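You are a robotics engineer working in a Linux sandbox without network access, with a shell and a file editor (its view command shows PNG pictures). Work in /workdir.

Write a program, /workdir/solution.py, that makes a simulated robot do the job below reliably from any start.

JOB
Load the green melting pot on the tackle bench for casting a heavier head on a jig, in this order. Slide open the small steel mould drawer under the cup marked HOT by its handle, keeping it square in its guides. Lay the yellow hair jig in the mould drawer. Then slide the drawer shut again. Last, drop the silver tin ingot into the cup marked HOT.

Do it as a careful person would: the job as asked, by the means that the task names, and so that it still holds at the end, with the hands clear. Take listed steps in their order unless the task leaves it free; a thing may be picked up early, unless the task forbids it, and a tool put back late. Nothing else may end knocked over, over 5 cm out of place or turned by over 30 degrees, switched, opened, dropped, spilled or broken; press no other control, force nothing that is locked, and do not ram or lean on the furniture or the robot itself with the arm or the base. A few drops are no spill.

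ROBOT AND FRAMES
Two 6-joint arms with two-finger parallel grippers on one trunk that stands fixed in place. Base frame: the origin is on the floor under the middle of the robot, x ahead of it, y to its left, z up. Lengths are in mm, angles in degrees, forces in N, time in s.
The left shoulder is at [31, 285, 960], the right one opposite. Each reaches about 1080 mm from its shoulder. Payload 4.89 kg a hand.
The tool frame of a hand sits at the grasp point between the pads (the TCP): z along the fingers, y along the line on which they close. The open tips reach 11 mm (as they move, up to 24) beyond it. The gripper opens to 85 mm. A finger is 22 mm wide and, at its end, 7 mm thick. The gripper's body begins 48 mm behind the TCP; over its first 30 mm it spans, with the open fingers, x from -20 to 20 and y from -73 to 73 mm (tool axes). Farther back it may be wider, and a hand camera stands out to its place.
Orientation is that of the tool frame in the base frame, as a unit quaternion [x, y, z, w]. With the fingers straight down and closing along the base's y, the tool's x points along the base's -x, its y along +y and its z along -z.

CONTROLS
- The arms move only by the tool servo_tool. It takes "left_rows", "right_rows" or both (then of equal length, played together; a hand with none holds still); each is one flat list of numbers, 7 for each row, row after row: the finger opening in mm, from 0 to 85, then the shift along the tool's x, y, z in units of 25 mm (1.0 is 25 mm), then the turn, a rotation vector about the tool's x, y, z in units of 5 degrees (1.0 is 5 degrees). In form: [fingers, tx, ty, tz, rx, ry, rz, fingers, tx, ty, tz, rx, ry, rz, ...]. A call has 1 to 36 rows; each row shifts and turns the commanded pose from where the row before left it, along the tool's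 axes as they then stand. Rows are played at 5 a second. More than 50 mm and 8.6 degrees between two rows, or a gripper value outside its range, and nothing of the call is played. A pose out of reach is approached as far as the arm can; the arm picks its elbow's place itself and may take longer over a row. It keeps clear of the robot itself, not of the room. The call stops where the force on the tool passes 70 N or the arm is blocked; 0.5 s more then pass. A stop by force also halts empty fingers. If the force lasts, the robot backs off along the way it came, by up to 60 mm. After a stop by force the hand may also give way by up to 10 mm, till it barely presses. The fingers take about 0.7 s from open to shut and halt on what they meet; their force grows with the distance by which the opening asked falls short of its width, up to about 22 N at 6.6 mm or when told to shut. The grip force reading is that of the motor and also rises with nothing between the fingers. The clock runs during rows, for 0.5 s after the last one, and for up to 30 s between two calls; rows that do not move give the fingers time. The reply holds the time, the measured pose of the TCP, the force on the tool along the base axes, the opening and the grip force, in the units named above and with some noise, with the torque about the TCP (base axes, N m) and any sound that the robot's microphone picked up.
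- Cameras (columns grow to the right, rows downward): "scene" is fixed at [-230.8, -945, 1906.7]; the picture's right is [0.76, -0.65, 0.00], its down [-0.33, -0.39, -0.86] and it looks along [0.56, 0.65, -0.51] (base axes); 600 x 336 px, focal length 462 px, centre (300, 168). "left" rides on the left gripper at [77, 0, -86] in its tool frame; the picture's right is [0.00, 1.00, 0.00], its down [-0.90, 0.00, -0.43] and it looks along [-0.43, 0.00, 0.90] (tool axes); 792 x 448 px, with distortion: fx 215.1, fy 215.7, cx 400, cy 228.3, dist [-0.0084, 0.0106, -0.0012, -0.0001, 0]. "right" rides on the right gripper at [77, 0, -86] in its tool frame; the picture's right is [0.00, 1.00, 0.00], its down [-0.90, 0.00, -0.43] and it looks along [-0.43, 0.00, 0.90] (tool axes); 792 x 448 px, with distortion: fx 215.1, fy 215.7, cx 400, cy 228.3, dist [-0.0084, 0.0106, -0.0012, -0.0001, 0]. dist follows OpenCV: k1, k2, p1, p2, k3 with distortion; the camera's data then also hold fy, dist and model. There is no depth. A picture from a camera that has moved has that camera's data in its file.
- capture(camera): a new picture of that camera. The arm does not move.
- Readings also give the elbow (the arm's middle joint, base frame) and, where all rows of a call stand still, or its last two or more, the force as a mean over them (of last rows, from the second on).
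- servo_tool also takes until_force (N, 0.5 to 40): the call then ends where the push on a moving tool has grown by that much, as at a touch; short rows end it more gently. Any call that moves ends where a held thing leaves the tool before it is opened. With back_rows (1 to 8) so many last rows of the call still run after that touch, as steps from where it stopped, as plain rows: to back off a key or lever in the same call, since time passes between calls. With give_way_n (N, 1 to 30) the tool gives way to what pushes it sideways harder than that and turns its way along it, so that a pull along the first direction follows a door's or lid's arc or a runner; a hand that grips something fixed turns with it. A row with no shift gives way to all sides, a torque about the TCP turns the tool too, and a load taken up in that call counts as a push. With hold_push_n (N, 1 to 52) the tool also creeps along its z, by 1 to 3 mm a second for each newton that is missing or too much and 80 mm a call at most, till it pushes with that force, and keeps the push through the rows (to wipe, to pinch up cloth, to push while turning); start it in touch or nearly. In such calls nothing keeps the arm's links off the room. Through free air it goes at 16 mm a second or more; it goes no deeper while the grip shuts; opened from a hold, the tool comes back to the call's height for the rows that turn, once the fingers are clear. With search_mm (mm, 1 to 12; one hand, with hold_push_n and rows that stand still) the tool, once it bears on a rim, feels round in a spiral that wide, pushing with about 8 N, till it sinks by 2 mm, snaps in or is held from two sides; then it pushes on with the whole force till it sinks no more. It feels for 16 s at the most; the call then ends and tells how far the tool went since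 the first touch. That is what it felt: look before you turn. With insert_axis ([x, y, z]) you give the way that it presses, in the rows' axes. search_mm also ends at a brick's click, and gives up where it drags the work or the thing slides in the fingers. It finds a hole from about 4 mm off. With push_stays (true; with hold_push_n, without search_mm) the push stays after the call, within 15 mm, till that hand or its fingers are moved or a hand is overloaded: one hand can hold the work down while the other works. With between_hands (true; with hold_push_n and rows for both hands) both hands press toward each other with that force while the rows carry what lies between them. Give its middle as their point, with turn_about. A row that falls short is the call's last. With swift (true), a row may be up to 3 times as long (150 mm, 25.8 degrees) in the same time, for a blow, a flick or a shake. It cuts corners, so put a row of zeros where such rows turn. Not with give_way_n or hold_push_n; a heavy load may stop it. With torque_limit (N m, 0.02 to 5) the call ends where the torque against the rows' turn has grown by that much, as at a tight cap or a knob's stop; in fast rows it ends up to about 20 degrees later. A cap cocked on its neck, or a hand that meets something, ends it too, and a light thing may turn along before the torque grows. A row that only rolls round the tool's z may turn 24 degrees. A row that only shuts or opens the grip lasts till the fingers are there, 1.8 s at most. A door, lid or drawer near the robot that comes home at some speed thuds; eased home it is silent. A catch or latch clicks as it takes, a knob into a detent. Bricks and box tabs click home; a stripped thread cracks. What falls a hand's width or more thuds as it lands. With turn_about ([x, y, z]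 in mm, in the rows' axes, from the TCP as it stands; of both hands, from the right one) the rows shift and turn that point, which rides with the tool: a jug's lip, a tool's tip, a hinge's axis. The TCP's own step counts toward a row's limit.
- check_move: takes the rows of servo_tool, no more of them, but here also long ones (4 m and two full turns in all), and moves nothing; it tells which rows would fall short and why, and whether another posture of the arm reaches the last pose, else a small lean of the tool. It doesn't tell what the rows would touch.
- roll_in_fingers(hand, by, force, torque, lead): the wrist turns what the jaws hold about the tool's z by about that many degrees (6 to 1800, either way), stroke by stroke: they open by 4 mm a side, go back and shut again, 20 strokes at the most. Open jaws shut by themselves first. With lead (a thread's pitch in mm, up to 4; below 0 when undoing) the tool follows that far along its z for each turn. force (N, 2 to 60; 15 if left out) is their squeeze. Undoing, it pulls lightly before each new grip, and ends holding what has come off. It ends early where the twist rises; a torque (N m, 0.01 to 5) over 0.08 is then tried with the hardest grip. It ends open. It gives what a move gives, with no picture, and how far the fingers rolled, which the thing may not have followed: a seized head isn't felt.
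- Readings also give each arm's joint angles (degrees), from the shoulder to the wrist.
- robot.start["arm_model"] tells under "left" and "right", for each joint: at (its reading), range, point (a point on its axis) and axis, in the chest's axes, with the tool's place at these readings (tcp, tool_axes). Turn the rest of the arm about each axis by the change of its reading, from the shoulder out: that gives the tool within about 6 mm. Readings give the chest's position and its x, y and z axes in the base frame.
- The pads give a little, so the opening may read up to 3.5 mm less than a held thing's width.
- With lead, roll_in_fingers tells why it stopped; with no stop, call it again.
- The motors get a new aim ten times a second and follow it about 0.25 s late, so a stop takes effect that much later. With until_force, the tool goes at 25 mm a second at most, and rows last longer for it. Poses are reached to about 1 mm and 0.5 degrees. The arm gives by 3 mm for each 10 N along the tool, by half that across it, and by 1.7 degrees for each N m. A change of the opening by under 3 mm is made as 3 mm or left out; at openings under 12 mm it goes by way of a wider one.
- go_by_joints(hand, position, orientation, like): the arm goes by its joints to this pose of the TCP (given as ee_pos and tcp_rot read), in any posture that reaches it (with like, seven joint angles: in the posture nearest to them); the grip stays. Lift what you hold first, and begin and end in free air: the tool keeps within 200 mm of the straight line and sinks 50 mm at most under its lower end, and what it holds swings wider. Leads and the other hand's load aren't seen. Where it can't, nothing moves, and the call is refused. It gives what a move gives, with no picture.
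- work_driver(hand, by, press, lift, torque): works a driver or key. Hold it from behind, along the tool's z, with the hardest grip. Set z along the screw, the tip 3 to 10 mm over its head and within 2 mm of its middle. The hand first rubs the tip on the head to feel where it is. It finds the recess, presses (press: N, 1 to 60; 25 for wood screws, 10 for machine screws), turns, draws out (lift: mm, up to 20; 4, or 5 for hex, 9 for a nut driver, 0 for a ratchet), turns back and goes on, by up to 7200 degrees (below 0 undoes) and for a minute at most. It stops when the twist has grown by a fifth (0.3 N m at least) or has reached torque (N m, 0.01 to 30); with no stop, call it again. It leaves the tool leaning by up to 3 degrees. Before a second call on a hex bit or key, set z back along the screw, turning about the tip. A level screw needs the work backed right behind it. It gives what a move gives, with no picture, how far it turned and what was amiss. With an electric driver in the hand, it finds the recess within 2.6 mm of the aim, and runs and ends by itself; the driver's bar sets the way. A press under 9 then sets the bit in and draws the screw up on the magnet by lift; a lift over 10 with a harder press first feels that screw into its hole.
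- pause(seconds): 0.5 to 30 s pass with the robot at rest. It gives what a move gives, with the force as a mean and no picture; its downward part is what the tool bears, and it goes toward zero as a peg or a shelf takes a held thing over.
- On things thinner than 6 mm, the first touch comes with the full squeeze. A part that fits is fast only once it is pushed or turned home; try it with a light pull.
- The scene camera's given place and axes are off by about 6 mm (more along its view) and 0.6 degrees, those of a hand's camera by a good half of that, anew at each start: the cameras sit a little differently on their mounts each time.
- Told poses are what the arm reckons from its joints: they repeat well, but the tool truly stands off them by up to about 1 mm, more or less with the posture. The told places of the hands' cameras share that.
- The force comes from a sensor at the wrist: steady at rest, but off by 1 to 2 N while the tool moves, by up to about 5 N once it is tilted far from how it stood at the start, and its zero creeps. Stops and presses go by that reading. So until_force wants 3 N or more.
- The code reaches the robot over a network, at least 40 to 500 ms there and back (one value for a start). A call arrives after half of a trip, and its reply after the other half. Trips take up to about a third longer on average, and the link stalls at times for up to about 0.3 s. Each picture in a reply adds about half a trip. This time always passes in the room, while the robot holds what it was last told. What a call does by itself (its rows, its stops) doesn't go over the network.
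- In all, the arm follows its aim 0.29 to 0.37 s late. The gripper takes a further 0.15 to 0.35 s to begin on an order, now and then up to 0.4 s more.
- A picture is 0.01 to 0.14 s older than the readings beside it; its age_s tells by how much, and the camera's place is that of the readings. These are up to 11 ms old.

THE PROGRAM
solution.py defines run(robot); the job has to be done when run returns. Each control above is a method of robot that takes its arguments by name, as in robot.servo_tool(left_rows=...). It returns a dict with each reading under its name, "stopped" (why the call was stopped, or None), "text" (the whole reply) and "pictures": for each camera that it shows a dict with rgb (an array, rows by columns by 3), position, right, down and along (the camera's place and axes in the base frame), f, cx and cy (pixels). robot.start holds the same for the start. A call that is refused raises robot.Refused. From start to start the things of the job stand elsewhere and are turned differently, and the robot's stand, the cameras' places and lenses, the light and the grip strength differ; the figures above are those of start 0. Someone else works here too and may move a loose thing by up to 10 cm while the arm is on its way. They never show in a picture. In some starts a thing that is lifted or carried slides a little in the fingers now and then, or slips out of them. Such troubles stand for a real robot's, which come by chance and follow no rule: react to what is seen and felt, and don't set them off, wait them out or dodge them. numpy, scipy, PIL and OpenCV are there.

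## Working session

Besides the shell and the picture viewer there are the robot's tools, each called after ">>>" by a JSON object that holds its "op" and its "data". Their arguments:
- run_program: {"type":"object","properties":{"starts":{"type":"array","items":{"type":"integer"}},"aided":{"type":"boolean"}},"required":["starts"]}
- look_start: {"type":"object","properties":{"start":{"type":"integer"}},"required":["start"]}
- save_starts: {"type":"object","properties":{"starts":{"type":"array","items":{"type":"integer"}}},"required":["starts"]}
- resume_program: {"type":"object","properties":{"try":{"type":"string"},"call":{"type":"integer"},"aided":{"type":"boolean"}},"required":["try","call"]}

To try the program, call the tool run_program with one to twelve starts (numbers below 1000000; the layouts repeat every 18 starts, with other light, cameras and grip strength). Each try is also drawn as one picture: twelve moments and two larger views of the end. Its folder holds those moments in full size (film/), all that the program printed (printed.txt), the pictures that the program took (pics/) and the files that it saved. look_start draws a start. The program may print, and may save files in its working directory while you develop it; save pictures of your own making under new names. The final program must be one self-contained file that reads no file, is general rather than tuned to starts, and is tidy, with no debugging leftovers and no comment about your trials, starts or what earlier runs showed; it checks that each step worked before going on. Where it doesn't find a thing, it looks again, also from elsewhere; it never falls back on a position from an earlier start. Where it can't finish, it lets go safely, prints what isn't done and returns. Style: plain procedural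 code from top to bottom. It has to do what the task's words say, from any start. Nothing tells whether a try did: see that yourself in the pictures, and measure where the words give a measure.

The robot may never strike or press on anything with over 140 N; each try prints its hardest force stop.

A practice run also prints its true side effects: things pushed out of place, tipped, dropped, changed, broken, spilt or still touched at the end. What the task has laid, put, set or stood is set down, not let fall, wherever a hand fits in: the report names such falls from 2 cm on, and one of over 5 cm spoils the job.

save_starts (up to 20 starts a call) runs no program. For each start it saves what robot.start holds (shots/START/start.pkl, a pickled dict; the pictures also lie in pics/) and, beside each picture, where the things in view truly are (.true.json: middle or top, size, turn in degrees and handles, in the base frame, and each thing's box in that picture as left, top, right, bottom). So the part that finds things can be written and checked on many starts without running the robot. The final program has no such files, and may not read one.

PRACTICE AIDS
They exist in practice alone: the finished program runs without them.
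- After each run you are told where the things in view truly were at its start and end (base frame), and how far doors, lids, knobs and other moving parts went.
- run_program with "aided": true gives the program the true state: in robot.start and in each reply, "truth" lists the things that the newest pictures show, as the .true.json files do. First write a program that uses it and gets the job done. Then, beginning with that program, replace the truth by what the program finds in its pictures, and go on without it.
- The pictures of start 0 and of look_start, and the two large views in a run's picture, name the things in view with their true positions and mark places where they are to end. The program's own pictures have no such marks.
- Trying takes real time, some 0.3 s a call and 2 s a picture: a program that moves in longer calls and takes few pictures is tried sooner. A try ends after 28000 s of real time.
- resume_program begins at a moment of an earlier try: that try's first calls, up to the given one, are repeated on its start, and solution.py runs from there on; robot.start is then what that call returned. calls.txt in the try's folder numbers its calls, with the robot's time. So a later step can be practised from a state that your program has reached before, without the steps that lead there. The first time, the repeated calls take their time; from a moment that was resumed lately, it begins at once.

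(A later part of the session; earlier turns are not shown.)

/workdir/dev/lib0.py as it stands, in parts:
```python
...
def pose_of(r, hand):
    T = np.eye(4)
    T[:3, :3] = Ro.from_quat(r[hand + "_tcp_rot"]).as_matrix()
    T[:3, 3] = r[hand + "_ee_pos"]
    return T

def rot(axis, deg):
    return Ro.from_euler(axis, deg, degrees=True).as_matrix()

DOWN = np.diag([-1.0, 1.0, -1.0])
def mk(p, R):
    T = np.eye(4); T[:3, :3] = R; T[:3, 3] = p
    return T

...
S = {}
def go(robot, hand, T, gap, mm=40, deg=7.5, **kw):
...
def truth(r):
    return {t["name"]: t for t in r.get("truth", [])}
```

>>> {"op": "run_program", "data": {"starts": [12], "aided": true}}

```text
start 12: the program ran to its end; ended at 22 s after 21 calls; force stops 0; side effects: none; picture: runs/005_start12/film.png
truly, at the start (base frame, mm): sinker mould slide middle [573.0, 0.0, 886.0], slid to 0.0 (shut 0.0, open 109.0); hair jig middle [270.0, -105.0, 867.0], turned -125.0 degrees; tin ingot middle [338.0, 84.0, 868.0], turned -156.0 degrees; melting pot middle [616.0, -45.0, 943.0], turned 90.0 degrees; pour lever middle [541.0, 75.0, 1056.0], turned to -0.0 degrees (shut 0.0, open 22.0); curing box door middle [538.0, -318.0, 955.0], turned to 0.0 degrees (shut 0.0, open 110.0); melting pot dial middle [523.0, -120.0, 900.0], turned to 0.0 degrees (shut 0.0, open 200.0); curing start button middle [532.0, -445.0, 910.0], slid to -0.0 (shut 0.0, open 4.0); wooden lure blank middle [348.0, -409.0, 871.0], turned -90.0 degrees; corn meal box middle [738.0, 314.0, 1105.0], turned -85.0 degrees
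truly, at the end (base frame, mm): sinker mould slide middle [573.0, 0.0, 886.0], slid to 0.0 (shut 0.0, open 109.0); hair jig middle [270.0, -105.0, 867.0], turned -125.0 degrees; tin ingot middle [338.0, 84.0, 868.0], turned -156.0 degrees; melting pot middle [616.0, -45.0, 943.0], turned 90.0 degrees; melting pot dial middle [523.0, -120.0, 900.0], turned to 0.0 degrees (shut 0.0, open 200.0); curing box door middle [538.0, -318.0, 955.0], turned to 0.0 degrees (shut 0.0, open 110.0); pour lever middle [541.0, 75.0, 1056.0], turned to -0.0 degrees (shut 0.0, open 22.0); wooden lure blank middle [348.0, -409.0, 871.0], turned -90.0 degrees; curing start button middle [532.0, -445.0, 910.0], slid to -0.0 (shut 0.0, open 4.0); pot of red paint middle [348.0, -559.0, 885.0], turned -90.0 degrees; rolled oats box middle [733.0, 470.0, 1115.0], turned -102.0 degrees
truly, parts that move: sinker mould slide slides from 0 (shut) to 109 (open) mm: 0 at the start, 0 to 0 on the way, 0 at the end; pour lever turns from 0 (shut) to 22 (open) degrees: -0 at the start, -0 to -0 on the way, -0 at the end; curing box door turns from 0 (shut) to 110 (open) degrees: 0 at the start, 0 to 0 on the way, 0 at the end; melting pot dial turns from 0 (shut) to 200 (open) degrees: 0 at the start, 0 to 0 on the way, 0 at the end; curing start button slides from 0 (shut) to 4 (open) mm: -0 at the start, -0 to -0 on the way, -0 at the end; pike plugs drawer slides from 0 (shut) to 296 (open) mm: 0 at the start, 0 to 0 on the way, 0 at the end
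dict_keys(['sinker mould slide', 'hair jig', 'tin ingot', 'melting pot', 'pour lever', 'curing box door', 'melting pot dial', 'curing start button', 'wooden lure blank', 'corn meal box'])
go left [ 330.  420. 1300.] err [-0.9 -0.2 -0.4] 0.26 stop None t 2.3 pics [] F [0.5, -0.5, 0.3] gap 85.3 q [-30.0, -28.1, 0.0, 86.3, 58.2, 89.8, -30.0]
go right [ 354.    0. 1120.] err [-0.8 -0.2  0.4] 0.35 stop None t 4.3 pics [] F [-0.3, 0.6, -0.2] gap 85.3 q [46.9, -4.5, 0.0, 103.3, 112.7, 104.6, 45.5]
go right [ 354.    0. 1020.] err [ 0.3 -0.8 -0.6] 0.46 stop None t 5.8 pics [] F [-0.3, 0.6, -1.2] gap 85.3 q [54.0, 1.3, 0.0, 123.7, 151.4, 121.2, 46.0]
go right [374. -60. 960.] err [0.2 0.8 0.9] 0.26 stop None t 7.2 pics [] F [-0.3, 1.2, -1.6] gap 85.3 q [51.5, 12.1, 0.0, 138.7, 192.5, 129.9, 36.1]
go right [ 364.   90. 1000.] err [-0.4  0.  -0.8] 0.39 stop None t 9.2 pics [] F [-0.5, 0.8, -0.6] gap 85.3 q [61.2, 21.3, 0.0, 93.0, 108.8, 129.6, 98.2]
go right [ 444.  130. 1130.] err [-0.6 -0.2  0.9] 0.32 stop None t 11.2 pics [] F [-0.5, 0.3, 0.1] gap 85.3 q [51.0, 33.8, 0.0, 47.3, 67.7, 111.0, 123.4]
go right [ 564.    0. 1150.] err [1.  0.5 0.6] 0.2 stop None t 14.0 pics [] F [0.0, 1.0, 0.8] gap 85.3 q [28.1, 21.1, 0.0, 63.7, 84.8, 90.2, 28.0]
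go right [ 634.  -20. 1120.] err [ 0.2 -0.6 -0.7] 0.26 stop None t 15.3 pics [] F [0.0, 0.4, 1.0] gap 85.3 q [23.9, 27.4, 0.0, 59.1, 86.5, 90.2, 23.9]
go right [ 544.  -60. 1150.] err [-0.5  0.3  0.1] 0.6 stop None t 18.7 pics [] F [0.3, 0.4, 0.7] gap 85.3 q [23.6, 12.9, 0.0, 74.6, 87.8, 89.5, -66.1]
go right [ 404. -160. 1050.] err [ 0.2 -0.7 -0.2] 0.3 stop None t 21.1 pics [] F [0.2, 0.2, -1.4] gap 85.3 q [6.1, -27.0, 0.0, 137.8, 139.6, 68.9, -33.4]
taken
```

```bash
cd /workdir; ls -R runs/005_start12 | head -60; cat runs/005_start12/calls.txt | head; cat > dev/mont.py <<'E'
import sys
from PIL import Image, ImageDraw
def mont(files,out,nc=2,scale=1.0,crop=None):
    ims=[Image.open(f).convert('RGB') if isinstance(f,str) else f for f in files]
    if crop: ims=[i.crop(crop) for i in ims]
    ims=[i.resize((int(i.width*scale),int(i.height*scale)),Image.LANCZOS) for i in ims]
    w=max(i.width for i in ims);h=max(i.height for i in ims)
    M=Image.new('RGB',(w*nc,h*((len(ims)+nc-1)//nc)))
    for k,i in enumerate(ims):
        M.paste(i,((k%nc)*w,(k//nc)*h))
        if isinstance(files[k],str): ImageDraw.Draw(M).text(((k%nc)*w+3,(k//nc)*h+3),files[k].split('/')[-1],fill=(0,255,255))
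    M.save(out)
if __name__=='__main__':
    mont(sys.argv[4:],sys.argv[1],int(sys.argv[2]),float(sys.argv[3]))
E
python3 dev/mont.py pics/a.png 2 1 $(ls runs/005_start12/pics/*right.png | tail -9 | head -8)
```

```text
runs/005_start12:
calls.txt
ex1.pkl
film
film.png
pics
printed.txt
solution.py

runs/005_start12/film:
00_0s.png
01_0s.png
02_6s.png
03_6s.png
04_11s.png
05_11s.png
06_19s.png
07_19s.png
08_21s.png
09_21s.png
10_22s.png
11_22s.png

runs/005_start12/pics:
000_left.json
000_left.png
000_right.json
000_right.png
000_scene.json
000_scene.png
003_right.json
003_right.png
006_right.json
006_right.png
008_right.json
008_right.png
010_right.json
010_right.png
013_right.json
013_right.png
015_right.json
015_right.png
017_right.json
017_right.png
020_right.json
020_right.png
022_right.json
022_right.png
023_scene.json
023_scene.png
024_left.json
024_left.png
1 2.3 s servo_tool
2 4.3 s servo_tool
3 4.4 s capture
4 5.8 s servo_tool
5 5.8 s capture
6 7.2 s servo_tool
7 7.2 s capture
8 9.2 s servo_tool
9 9.2 s capture
10 11.2 s servo_tool
```

View /workdir/pics/a.png

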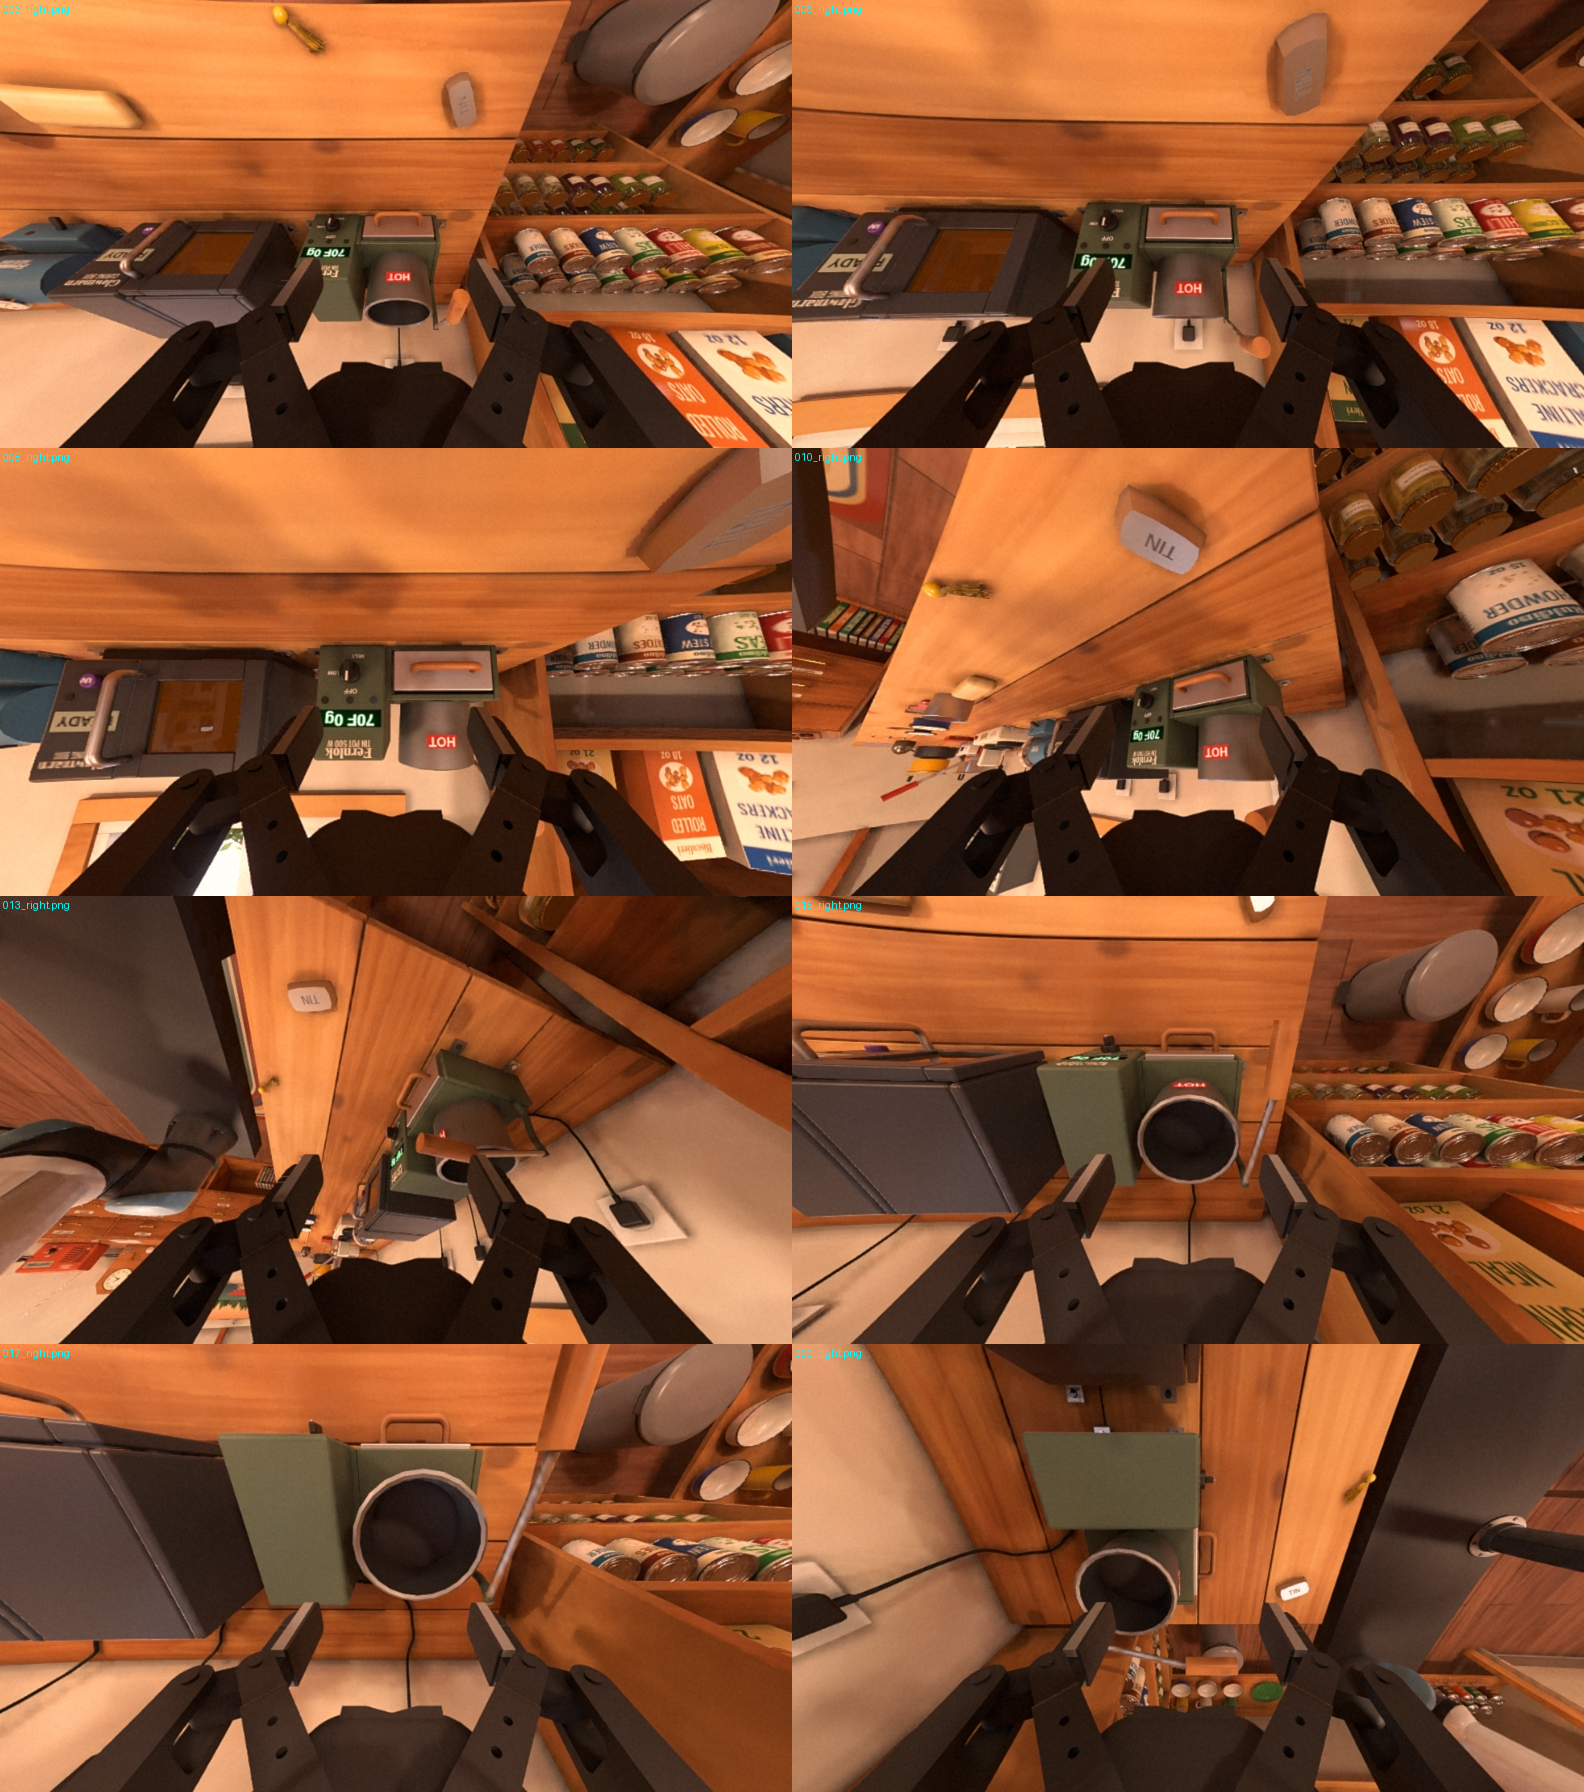

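```bash
cd /workdir; cat > dev/cam.py <<'E'
import numpy as np, cv2, json, pickle
from PIL import Image
def load(path):
    p=json.load(open(path[:-4]+'.json')); p={k:(np.array(v) if isinstance(v,list) else v) for k,v in p.items()}
    p['rgb']=np.array(Image.open(path).convert('RGB')); return p
def project(p,X):
    X=np.asarray(X,float); d=X-p['position']
    z=d@p['along']; x=d@p['right']/z; y=d@p['down']/z
    if 'dist' in p:
        k1,k2,p1,p2,k3=p['dist']; r2=x*x+y*y; g=1+k1*r2+k2*r2**2+k3*r2**3
        x,y=x*g+2*p1*x*y+p2*(r2+2*x*x), y*g+p1*(r2+2*y*y)+2*p2*x*y
    return np.stack([p['cx']+p['f']*x,p['cy']+p.get('fy',p['f'])*y],-1)
def ray(p,uv):
    uv=np.asarray(uv,float).reshape(-1,1,2)
    K=np.array([[p['f'],0,p['cx']],[0,p.get('fy',p['f']),p['cy']],[0,0,1]])
    n=cv2.undistortPointsIter(uv,K,np.array(p.get('dist',np.zeros(5)),float),None,None,(3,50,1e-9)).reshape(-1,2)
    d=n[:,:1]*p['right']+n[:,1:]*p['down']+p['along']; return d/np.linalg.norm(d,axis=1,keepdims=True)
def tri(obs):
    A=np.zeros((3,3));b=np.zeros(3)
    for p,uv in obs:
        d=ray(p,uv)[0]; M=np.eye(3)-np.outer(d,d); A+=M; b+=M@p['position']
    X=np.linalg.solve(A,b); return X,[np.round(project(p,X)-uv,1) for p,uv in obs]
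def ortho(p,O,a,b,ra,rb,s=4,grid=10,lab=20):
    A,B=np.meshgrid(np.arange(ra[0],ra[1],1/s),np.arange(rb[0],rb[1],1/s))
    uv=project(p,np.array(O)+A[...,None]*np.array(a)+B[...,None]*np.array(b)).astype(np.float32)
    im=cv2.remap(p['rgb'],uv[...,0],uv[...,1],cv2.INTER_CUBIC)
    im=(255*(im/255.)**0.75).astype(np.uint8)
    for x in range(-(-ra[0]//lab)*lab,ra[1],lab):
        for y in range(-(-rb[0]//lab)*lab,rb[1],lab):
            cv2.drawMarker(im,(int((x-ra[0])*s),int((y-rb[0])*s)),(0,255,255),cv2.MARKER_CROSS,5)
        cv2.putText(im,str(x),(int((x-ra[0])*s)-10,12),0,0.4,(255,255,255))
    for y in range(-(-rb[0]//lab)*lab,rb[1],lab): cv2.putText(im,str(y),(0,int((y-rb[0])*s)+4),0,0.4,(255,255,255))
    return im
def zoom(p,box,s=4,lab=20):
    im=cv2.resize(p['rgb'][box[1]:box[3],box[0]:box[2]],None,fx=s,fy=s,interpolation=cv2.INTER_CUBIC)
    im=(255*(im/255.)**0.75).astype(np.uint8)
    for x in range(-(-box[0]//lab)*lab,box[2],lab):
        for y in range(-(-box[1]//lab)*lab,box[3],lab): cv2.drawMarker(im,(int((x-box[0]+.5)*s),int((y-box[1]+.5)*s)),(0,255,255),cv2.MARKER_CROSS,5)
        cv2.putText(im,str(x),(int((x-box[0])*s)-10,12),0,0.4,(255,255,255))
    for y in range(-(-box[1]//lab)*lab,box[3],lab): cv2.putText(im,str(y),(0,int((y-box[1])*s)+4),0,0.4,(255,255,255))
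    return im
E
cd dev; python3 - <<'E'
from cam import *; from mont import mont
P={k:load(f'../runs/005_start12/pics/{k:03d}_right.png') for k in [3,6,8,10,13,15,17,20,22]}
O=np.array([504,0,860.])
ims=[ortho(P[8],O+[30,0,0],[0,-1,0],[0,0,-1],(-90,180),(-180,10),3),
ortho(P[22],O+[30,0,0],[0,-1,0],[0,0,-1],(-90,180),(-180,10),3),
ortho(P[15],O+[0,0,36],[0,-1,0],[-1,0,0],(-90,180),(-130,60),3),
ortho(P[17],O+[0,0,166],[0,-1,0],[-1,0,0],(-90,180),(-200,-10),3),
ortho(P[15],O+[0,0,166],[0,-1,0],[-1,0,0],(-90,180),(-200,-10),3),
ortho(P[13],O+[0,75,0],[-1,0,0],[0,0,-1],(-220,50),(-220,10),3)]
mont([Image.fromarray(i) for i in ims],'../pics/a.png',2)
E
```

```text
(no output)
```

View /workdir/pics/a.png

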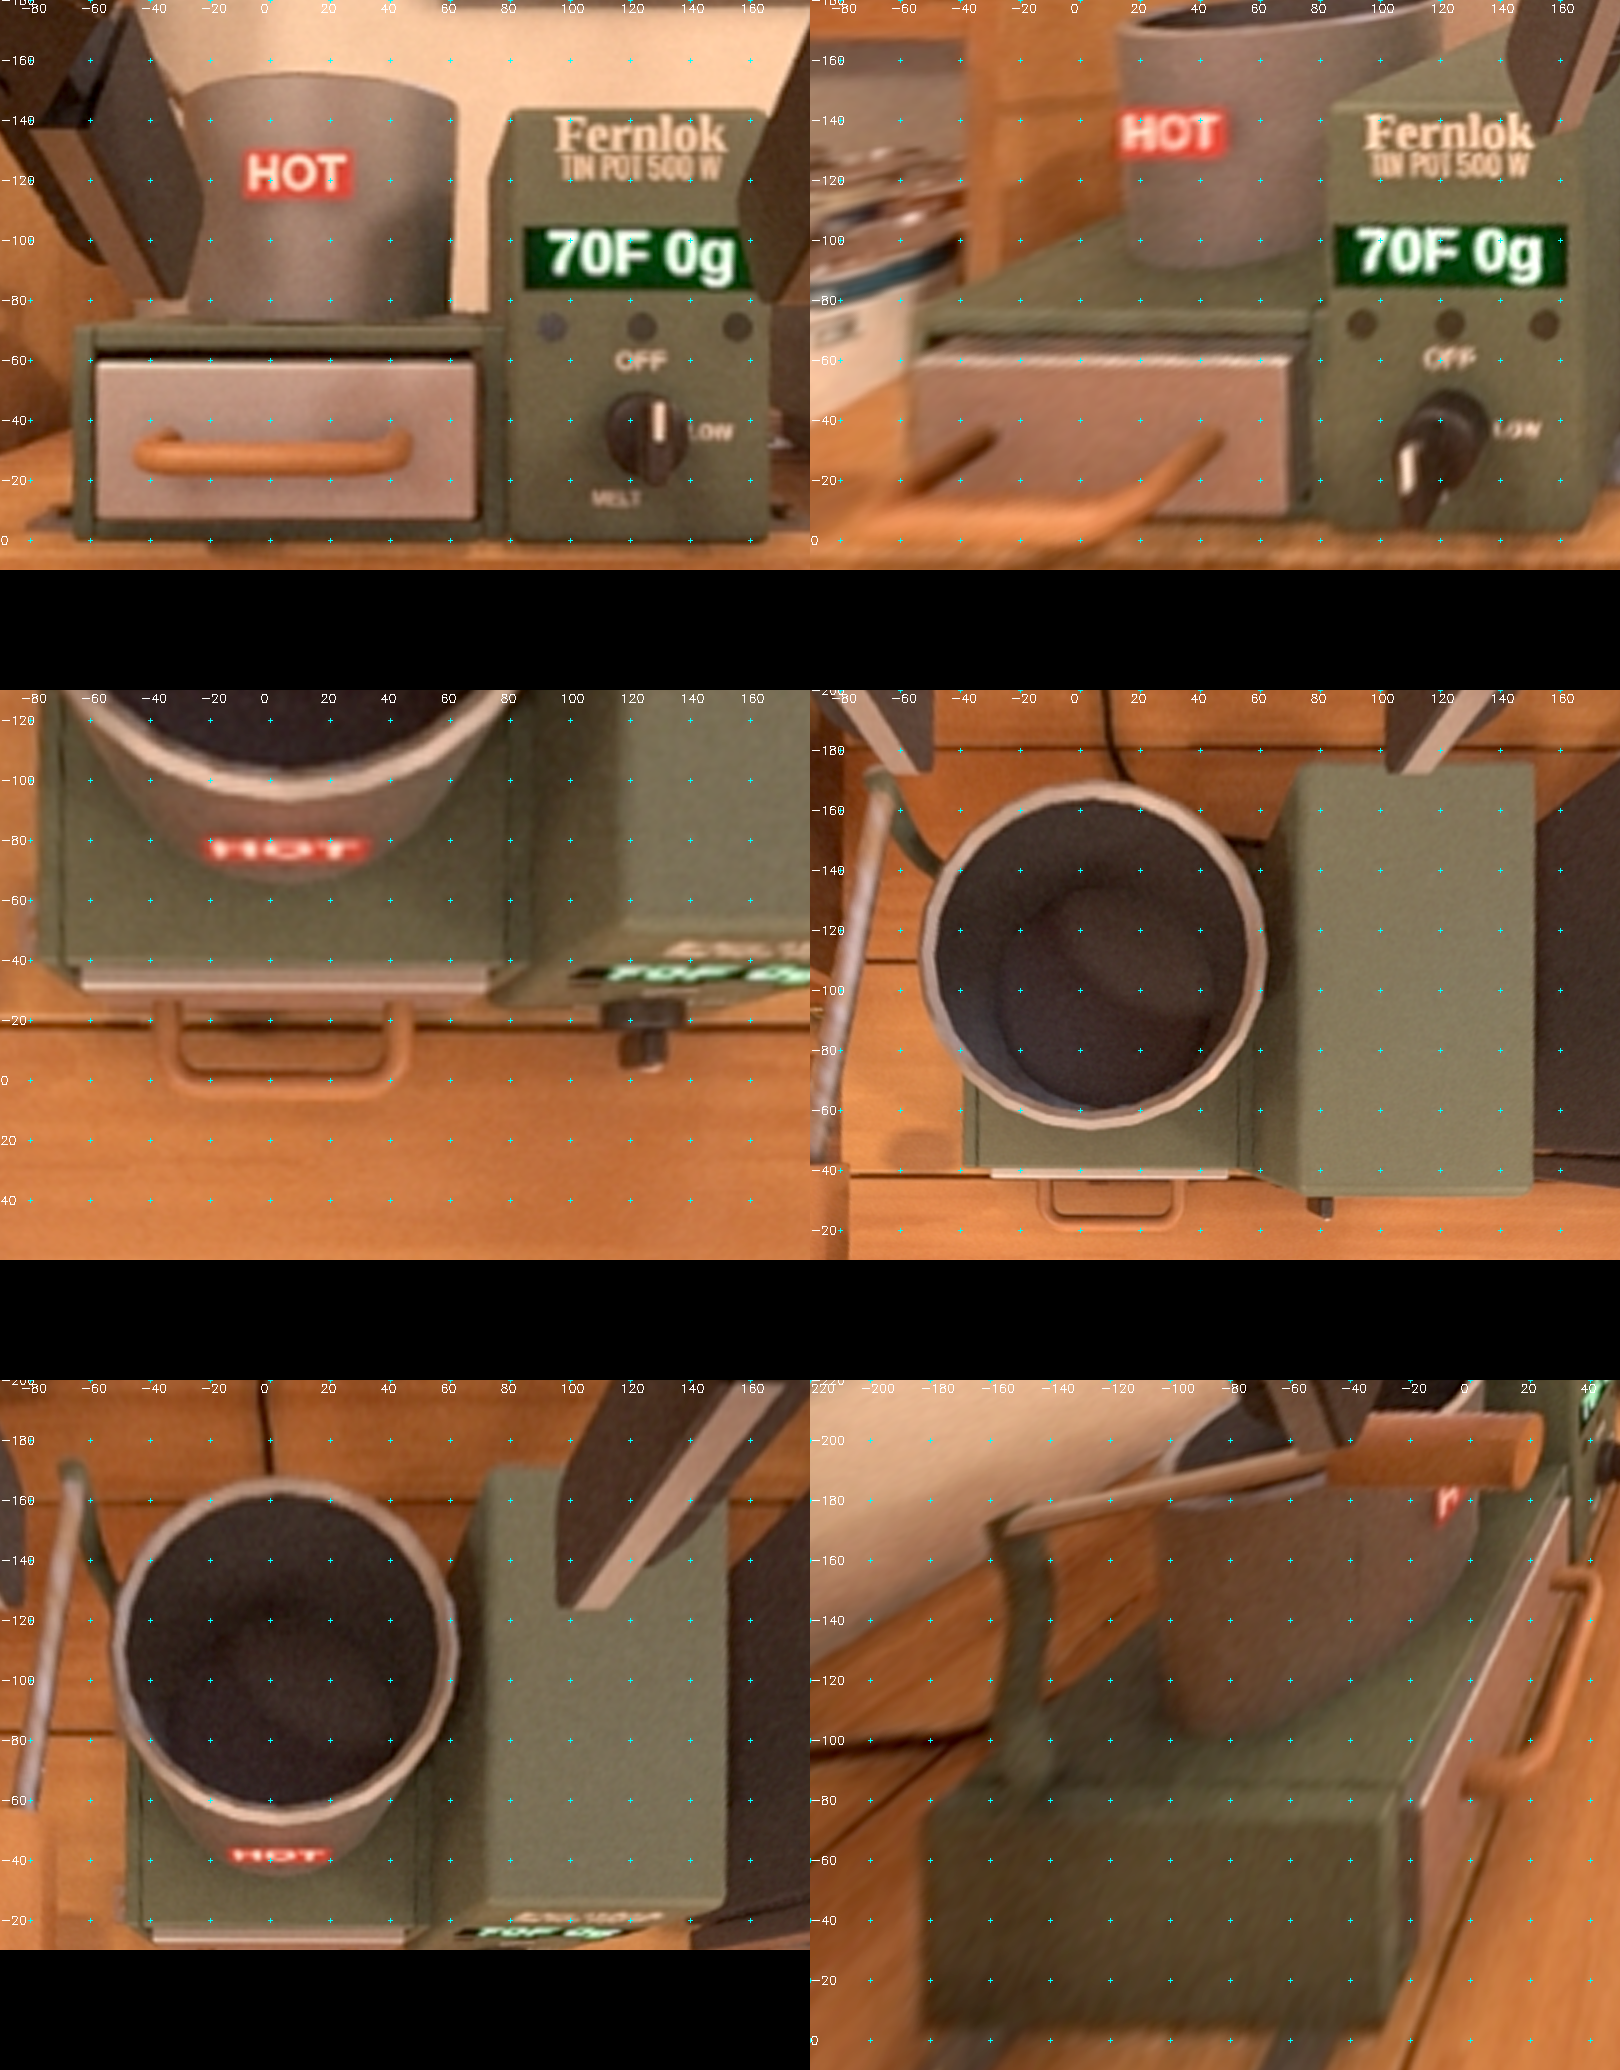

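```bash
cd /workdir; cat dev/lib0.py > solution.py; cat >> solution.py <<'E'

def run(robot):
    S["r"] = robot.start
    th = truth(robot.start)
    H = np.array(th["sinker mould slide"]["handles"][0]); 
    def snap(hand):
        return robot.capture(camera=hand)
    # gripper portraits
    go(robot, "left", mk([330, 130, 1200], DOWN), 85)
    go(robot, "right", mk([330, -90, 1330], rot("z", 90) @ rot("y", -60) @ DOWN), 85)
    snap("right")
    go(robot, "left", mk([330, 130, 1200], rot("z", 90) @ DOWN), 85)
    snap("right")
    go(robot, "left", mk([330, 130, 1200], rot("z", 90) @ DOWN), 24)
    robot.pause(seconds=1)
    snap("right")
    go(robot, "right", mk([400, -150, 1250], DOWN), 85)
    go(robot, "left", mk([330, 420, 1300], DOWN), 85)
    go(robot, "right", mk([H[0] - 100, H[1], 1250], rot("y", -70) @ DOWN), 85)
    snap("right")
    go(robot, "right", mk([H[0] - 100, H[1] - 150, 1150], rot("z", 40) @ rot("y", -70) @ DOWN), 85)
    snap("right")
    R = rot("y", -30) @ rot("z", 90) @ DOWN
    z = R[:, 2]
    G = H - 10 * z
    go(robot, "right", mk(G - 100 * z, R), 24)
    snap("right")
    go(robot, "right", mk(G - 30 * z, R), 24)
    go(robot, "right", mk(G, R), 24, until_force=8)
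    snap("right")
    r = S["r"] = robot.servo_tool(right_rows=[0, 0, 0, 0, 0, 0, 0] * 2)
    print(r["text"])
    snap("right"); snap("scene")
    for k in range(12):
        d = R.T @ np.array([-5.0, 0, 0]) / 25
        r = S["r"] = robot.servo_tool(right_rows=[0, *d, 0, 0, 0] * 2, until_force=35)
        t = truth(robot.capture(camera="scene")) if k in (5, 11) else {}
        print(k, r["right_ee_pos"], r["right_contact_force"], r["right_wrist_torque"], r["right_finger_gap"], r["right_gripper_force"], r["stopped"], t.get("sinker mould slide", {}).get("now"))
        if r["stopped"]: break
    print(r["text"])
    snap("right")
    T = pose_of(r, "right")
    r = S["r"] = robot.servo_tool(right_rows=[26, 0, 0, 0, 0, 0, 0] * 2)
    go(robot, "right", mk(T[:3, 3] - 100 * z, R), 26)
    go(robot, "right", mk([H[0] - 30, H[1], 1080], DOWN), 85)
    snap("right")
    go(robot, "right", mk([H[0] - 40, H[1] - 150, 1000], rot("z", 80) @ rot("y", -30) @ DOWN), 85)
    r = snap("right"); snap("scene")
    print(r["truth"])
E
```

```text
(no output)
```

>>> {"op": "run_program", "data": {"starts": [7], "aided": true}}

```text
start 7: the program ran to its end; ended at 65 s after 44 calls; force stops 0; side effects: none; picture: runs/006_start7/film.png
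truly, at the start (base frame, mm): sinker mould slide middle [673.0, 100.0, 886.0], slid to 0.0 (shut 0.0, open 109.0); hair jig middle [497.0, -121.0, 867.0], turned 177.0 degrees; tin ingot middle [396.0, 247.0, 868.0], turned 135.0 degrees; melting pot middle [716.0, 55.0, 943.0], turned 90.0 degrees; curing box door middle [637.0, -218.0, 955.0], turned to 0.0 degrees (shut 0.0, open 110.0); melting pot dial middle [623.0, -20.0, 900.0], turned to -0.0 degrees (shut 0.0, open 200.0); pour lever middle [641.0, 174.0, 1056.0], turned to -0.0 degrees (shut 0.0, open 22.0); wooden lure blank middle [594.0, -260.0, 871.0], turned -90.0 degrees; curing start button middle [632.0, -345.0, 910.0], slid to -0.0 (shut 0.0, open 4.0)
truly, at the end (base frame, mm): sinker mould slide middle [564.0, 100.0, 886.0], slid to 108.7 (shut 0.0, open 109.0); hair jig middle [497.0, -121.0, 867.0], turned 177.0 degrees; sinker mould slide inside top [595.0, 100.0, 875.0], turned -90.0 degrees; tin ingot middle [396.0, 247.0, 868.0], turned 135.0 degrees; melting pot middle [716.0, 55.0, 943.0], turned 90.0 degrees; melting pot dial middle [623.0, -20.0, 900.0], turned to -0.0 degrees (shut 0.0, open 200.0); curing box door middle [637.0, -218.0, 955.0], turned to 0.0 degrees (shut 0.0, open 110.0); pour lever middle [641.0, 174.0, 1056.0], turned to -0.0 degrees (shut 0.0, open 22.0); wooden lure blank middle [594.0, -260.0, 871.0], turned -90.0 degrees; curing start button middle [632.0, -345.0, 910.0], slid to -0.0 (shut 0.0, open 4.0); pot of red paint middle [594.0, -410.0, 885.0], turned -90.0 degrees; melting pot cord middle [938.0, 73.0, 896.0]; pike plugs drawer middle [563.0, 18.0, 588.0], slid to 0.0 (shut 0.0, open 296.0)
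truly, parts that move: sinker mould slide slides from 0 (shut) to 109 (open) mm: 0 at the start, 0 to 108.8 on the way, 108.7 at the end; curing box door turns from 0 (shut) to 110 (open) degrees: 0 at the start, 0 to 0 on the way, 0 at the end; melting pot dial turns from 0 (shut) to 200 (open) degrees: -0 at the start, -0 to -0 on the way, -0 at the end; pour lever turns from 0 (shut) to 22 (open) degrees: -0 at the start, -0 to -0 on the way, -0 at the end; curing start button slides from 0 (shut) to 4 (open) mm: -0 at the start, -0 to -0 on the way, -0 at the end; pike plugs drawer slides from 0 (shut) to 296 (open) mm: 0 at the start, 0 to 0 on the way, 0 at the end
 574.  100. 1080.] err [ 0.4 -0.3 -0.1] 0.41 stop None t 60.9 pics [] F [0.1, -0.5, 0.3] gap 85.1 q [34.7, 32.4, 0.0, 57.1, 89.3, 89.8, 34.9]
go right [ 564.  -50. 1000.] err [-0.1  0.5  0.5] 0.55 stop None t 64.5 pics [] F [1.5, 0.0, 0.7] gap 85.1 q [13.2, 11.7, 0.0, 107.1, 131.9, 62.6, -64.0]
[{'name': 'sinker mould slide', 'centre': [564.0, 100.0, 886.0], 'handles': [[495.0, 100.0, 896.0]], 'moves': 'slides', 'axis': [-1.0, 0.0, 0.0], 'now': 108.7, 'shut_open': [0.0, 109.0]}, {'name': 'hair jig', 'centre': [497.0, -121.0, 867.0], 'size': [52.0, 18.0, 14.0], 'yaw': 177.0, 'tilt': 0, 'foot_top_z': [860.0, 874.0]}, {'name': 'sinker mould slide inside', 'top': [595.0, 100.0, 875.0], 'size': [106.0, 98.0], 'yaw': -90.0}, {'name': 'tin ingot', 'centre': [396.0, 247.0, 868.0], 'size': [64.0, 34.0, 16.0], 'yaw': 135.0, 'tilt': 0, 'foot_top_z': [860.0, 876.0]}, {'name': 'melting pot', 'centre': [716.0, 55.0, 943.0], 'size': [240.0, 165.0, 166.0], 'yaw': 90.0, 'tilt': 0, 'foot_top_z': [860.0, 1026.0]}, {'name': 'melting pot dial', 'centre': [623.0, -20.0, 900.0], 'handles': [[616.0, -20.0, 900.0]], 'moves': 'turns',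 'axis': [1.0, 0.0, 0.0], 'pivot': [633.0, -20.0, 900.0], 'now': -0.0, 'shut_open': [0.0, 200.0]}, {'name': 'curing box door', 'centre': [637.0, -218.0, 955.0], 'handles': [[602.0, -283.0, 954.0]], 'moves': 'turns', 'axis': [0.0, 0.0, -1.0], 'pivot': [632.0, -132.0, 860.0], 'now': 0.0, 'shut_open': [0.0, 110.0]}, {'name': 'pour lever', 'centre': [641.0, 174.0, 1056.0], 'handles': [[618.0, 175.0, 1060.0]], 'moves': 'turns', 'axis': [0.0, -1.0, 0.0], 'pivot': [768.0, 170.0, 1030.0], 'now': -0.0, 'shut_open': [0.0, 22.0]}, {'name': 'wooden lure blank', 'centre': [594.0, -260.0, 871.0], 'size': [120.0, 40.0, 22.0], 'yaw': -90.0, 'tilt': 0, 'foot_top_z': [860.0, 882.0]}, {'name': 'curing start button', 'centre': [632.0, -345.0, 910.0], 'handles': [[628.0, -345.0, 910.0]], 'moves': 'slides', 'axis': [1.0, 0.0, 0.0], 'now': -0.0, 'shut_open': [0.0, 4.0]}, {'name': 'pot of red paint', 'centre': [594.0, -410.0, 885.0], 'size': [68.0, 66.0, 50.0], 'yaw': -90.0, 'tilt': 0, 'foot_top_z': [860.0, 910.0]}, {'name': 'melting pot cord', 'centre': [938.0, 73.0, 896.0], 'corners': [[800.0, -20.0, 900.0], [805.0, -22.0, 895.0], [1032.0, 99.0, 930.0], [1032.0, 99.0, 930.0]], 'top_z': 1030.0}, {'name': 'pike plugs drawer', 'centre': [563.0, 18.0, 588.0], 'handles': [[394.0, 18.0, 594.0]], 'moves': 'slides', 'axis': [-1.0, 0.0, 0.0], 'now': 0.0, 'shut_open': [0.0, 296.0]}]
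```

```bash
cd /workdir; cut -c1-230 runs/006_start7/printed.txt | grep -v "^left_\|^chest" | head -70; ls runs/006_start7/pics/*.png; python3 dev/mont.py pics/a.png 2 1 $(ls runs/006_start7/pics/*right.png | tail -n +2 | head -6)
```

```text
go left [ 330.  130. 1200.] err [-0.4  0.3  0.2] 0.16 stop None t 1.6 pics [] F [0.3, -0.3, 0.4] gap 85.1 q [27.3, -15.3, 0.0, 94.7, 79.2, 90.1, 27.3]
go right [ 330.  -90. 1330.] err [0.3 0.6 0.9] 0.26 stop None t 5.4 pics [] F [1.0, 0.8, -0.1] gap 85.1 q [-2.8, -29.2, 0.0, 100.1, 66.6, 30.1, -95.0]
go left [ 330.  130. 1200.] err [-0.4  0.3  0.3] 0.18 stop None t 9.1 pics [] F [0.5, -0.8, 0.1] gap 85.1 q [27.2, -15.4, 0.0, 94.7, 79.3, 90.0, 117.3]
go left [ 330.  130. 1200.] err [ 0.2 -0.6  0.1] 0.16 stop None t 11.4 pics [] F [0.4, -0.7, 0.2] gap 24.5 q [27.3, -15.2, 0.0, 94.6, 79.3, 90.0, 117.3]
go right [ 400. -150. 1250.] err [-0.1  0.1 -1.1] 0.28 stop None t 17.2 pics [] F [0.8, -0.6, 0.5] gap 85.1 q [20.5, -8.6, 0.0, 82.2, 73.7, 90.0, 20.2]
go left [ 330.  420. 1300.] err [-0.3  0.4  0. ] 0.38 stop None t 20.7 pics [] F [0.6, -0.1, 0.2] gap 85.1 q [-30.1, -28.1, 0.0, 86.3, 58.4, 89.8, -30.2]
go right [ 504.  100. 1250.] err [-0.4 -0.5  0.4] 0.12 stop None t 23.7 pics [] F [4.2, 0.8, 0.8] gap 85.1 q [53.6, 16.4, 0.0, 91.3, 166.3, 139.0, 24.8]
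go right [ 504.  -50. 1150.] err [0.5 0.  0. ] 0.43 stop None t 26.2 pics [] F [3.6, 2.9, 0.9] gap 85.1 q [17.4, -2.4, 0.0, 131.2, 197.5, 69.2, -8.1]
go right [549.  100.  991.3] err [-1.7  0.1 -1. ] 0.36 stop None t 29.7 pics [] F [2.4, -0.3, 0.8] gap 24.5 q [42.6, 25.5, 0.0, 92.3, 140.6, 109.5, -51.7]
go right [584.  100.  930.6] err [ 0.4 -0.4  0.2] 0.2 stop None t 31.4 pics [] F [1.9, -0.1, 1.0] gap 24.5 q [40.4, 32.3, 0.0, 91.5, 147.4, 108.8, -53.4]
go right [599.  100.  904.7] err [ 0.   0.2 -0.1] 0.38 stop None t 33.5 pics [] F [2.9, 0.5, 0.9] gap 24.5 q [39.7, 35.5, 0.0, 90.9, 150.6, 108.9, -54.3]
time_s: 35.7
right_ee_pos: [599.4, 100.2, 905.1]
right_tcp_rot: [0.684, -0.681, 0.186, -0.183]
right_contact_force: [4.3, 0.0, 2.7]
right_mean force: [3.67, 0.22, 1.82]
right_wrist_torque: [-0.17, 0.37, 0.17]
right_finger_gap: 10.1
right_gripper_force: 21.2
right_joint angles: [39.7, 35.5, 0.0, 90.9, 150.5, 108.9, -54.7]
right_elbow: [245.1, -256.8, 1306.0]
right joints allow a turn about the tool's z of: [230.0, -120.0]
0 [590.2, 100.2, 905.0] [7.1, -0.5, 1.2] [-0.14, 0.31, 0.23] 10.1 21.0 None None
1 [580.6, 100.2, 905.1] [7.2, 1.4, 1.9] [-0.34, 0.24, 0.1] 10.1 20.4 None None
2 [570.7, 100.2, 905.2] [8.1, -0.8, 1.5] [-0.08, 0.46, 0.24] 10.1 21.0 None None
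3 [560.6, 100.3, 905.1] [7.2, -0.3, 1.8] [-0.16, 0.36, 0.19] 10.1 21.2 None None
4 [550.5, 100.2, 905.0] [6.9, 1.6, 2.3] [-0.15, 0.33, 0.17] 10.1 21.4 None None
5 [540.7, 100.3, 905.2] [6.5, 1.6, 1.3] [-0.22, 0.27, 0.13] 10.1 21.2 None 59.1
6 [531.0, 100.1, 905.0] [7.4, 1.7, 1.7] [-0.13, 0.35, 0.22] 10.1 20.7 None None
7 [521.0, 100.2, 905.2] [6.8, 1.5, 1.8] [-0.12, 0.3, 0.24] 10.1 20.5 None None
8 [510.4, 100.3, 905.2] [7.2, 0.4, 1.6] [-0.17, 0.38, 0.12] 10.1 20.8 None None
9 [501.0, 100.0, 905.1] [7.1, 0.6, 2.6] [-0.08, 0.37, 0.26] 10.1 20.6 None None
10 [491.4, 100.1, 905.0] [7.0, 0.3, 2.1] [-0.08, 0.37, 0.27] 10.1 20.3 None None
11 [491.0, 100.0, 904.9] [35.2, 6.6, 0.8] [-0.11, 0.29, 0.32] 10.1 20.8 None 108.8
time_s: 52.5
right_ee_pos: [491.0, 100.0, 904.9]
right_tcp_rot: [0.682, -0.68, 0.189, -0.189]
right_contact_force: [35.2, 6.6, 0.8]
right_wrist_torque: [-0.11, 0.29, 0.32]
right_finger_gap: 10.1
right_gripper_force: 20.8
right_joint angles: [46.7, 28.3, 0.0, 103.2, 154.0, 112.0, -48.0]
right_elbow: [193.0, -268.0, 1334.0]
right joints allow a turn about the tool's z of: [220.0, -120.0]
go right [441.  100.  991.5] err [-10.4   0.   -0.1] 0.87 stop None t 57.3 pics [] F [3.0, -0.3, 0.5] gap 26.5 q [50.7, 17.6, 0.0, 102.3, 139.2, 112.3, -42.7]
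go right [ 574.  100. 1080.] err [ 0.4 -0.3 -0.1] 0.41 stop None t 60.9 pics [] F [0.1, -0.5, 0.3] gap 85.1 q [34.7, 32.4, 0.0, 57.1, 89.3, 89.8, 34.9]
go right [ 564.  -50. 1000.] err [-0.1  0.5  0.5] 0.55 stop None t 64.5 pics [] F [1.5, 0.0, 0.7] gap 85.1 q [13.2, 11.7, 0.0, 107.1, 131.9, 62.6, -64.0]
[{'name': 'sinker mould slide', 'centre': [564.0, 100.0, 886.0], 'handles': [[495.0, 100.0, 896.0]], 'moves': 'slides', 'axis': [-1.0, 0.0, 0.0], 'now': 108.7, 'shut_open': [0.0, 109.0]}, {'name': 'hair jig', 'centre': [497.0, -12
runs/006_start7/pics/000_left.png
runs/006_start7/pics/000_right.png
runs/006_start7/pics/000_scene.png
runs/006_start7/pics/004_right.png
runs/006_start7/pics/006_right.png
runs/006_start7/pics/010_right.png
runs/006_start7/pics/016_right.png
runs/006_start7/pics/018_right.png
runs/006_start7/pics/021_right.png
runs/006_start7/pics/024_right.png
runs/006_start7/pics/027_right.png
runs/006_start7/pics/028_scene.png
runs/006_start7/pics/036_scene.png
runs/006_start7/pics/044_scene.png
runs/006_start7/pics/045_right.png
runs/006_start7/pics/050_right.png
runs/006_start7/pics/052_right.png
runs/006_start7/pics/053_scene.png
```

View /workdir/pics/a.png

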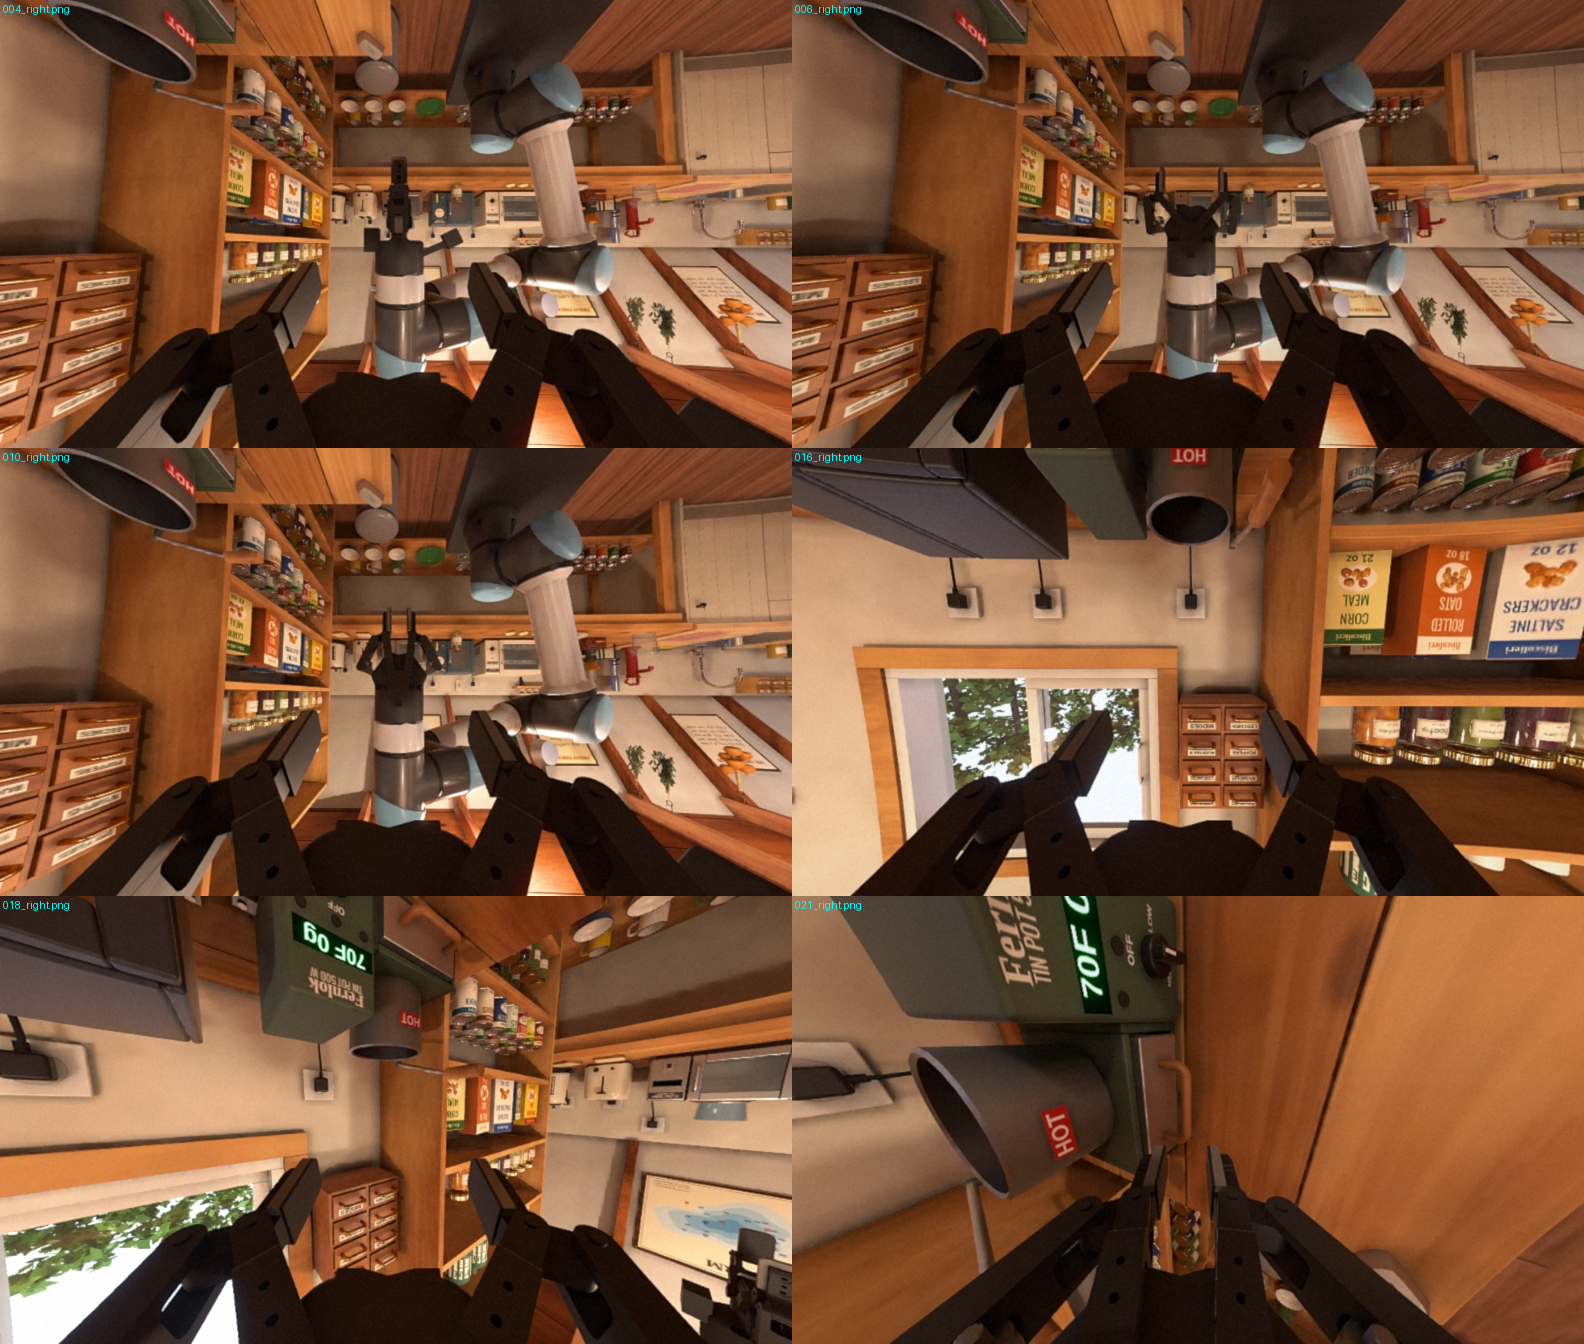

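```bash
cd /workdir/dev; python3 - <<'E'
from cam import *; from mont import mont
P={k:load(f'../runs/006_start7/pics/{k:03d}_right.png') for k in [4,6,10,16,18,21,24,27,45,50,52]}
O=np.array([330,130,1200.])
ims=[ortho(P[k],O,[-1,0,0],[0,0,1],(-110,120),(-40,300),2.3) for k in (4,6,10)]
O=np.array([604,100,860.])
ims+=[ortho(P[50],O+[0,0,55],[0,-1,0],[-1,0,0],(-115,115),(-100,130),2.3),ortho(P[50],O+[0,0,15],[0,-1,0],[-1,0,0],(-115,115),(-100,130),2.3),ortho(P[52],O+[0,-58,0],[1,0,0],[0,0,-1],(-130,100),(-150,40),2.3)]
mont([Image.fromarray(i) for i in ims],'../pics/a.png',3)
E
```

```text
(no output)
```

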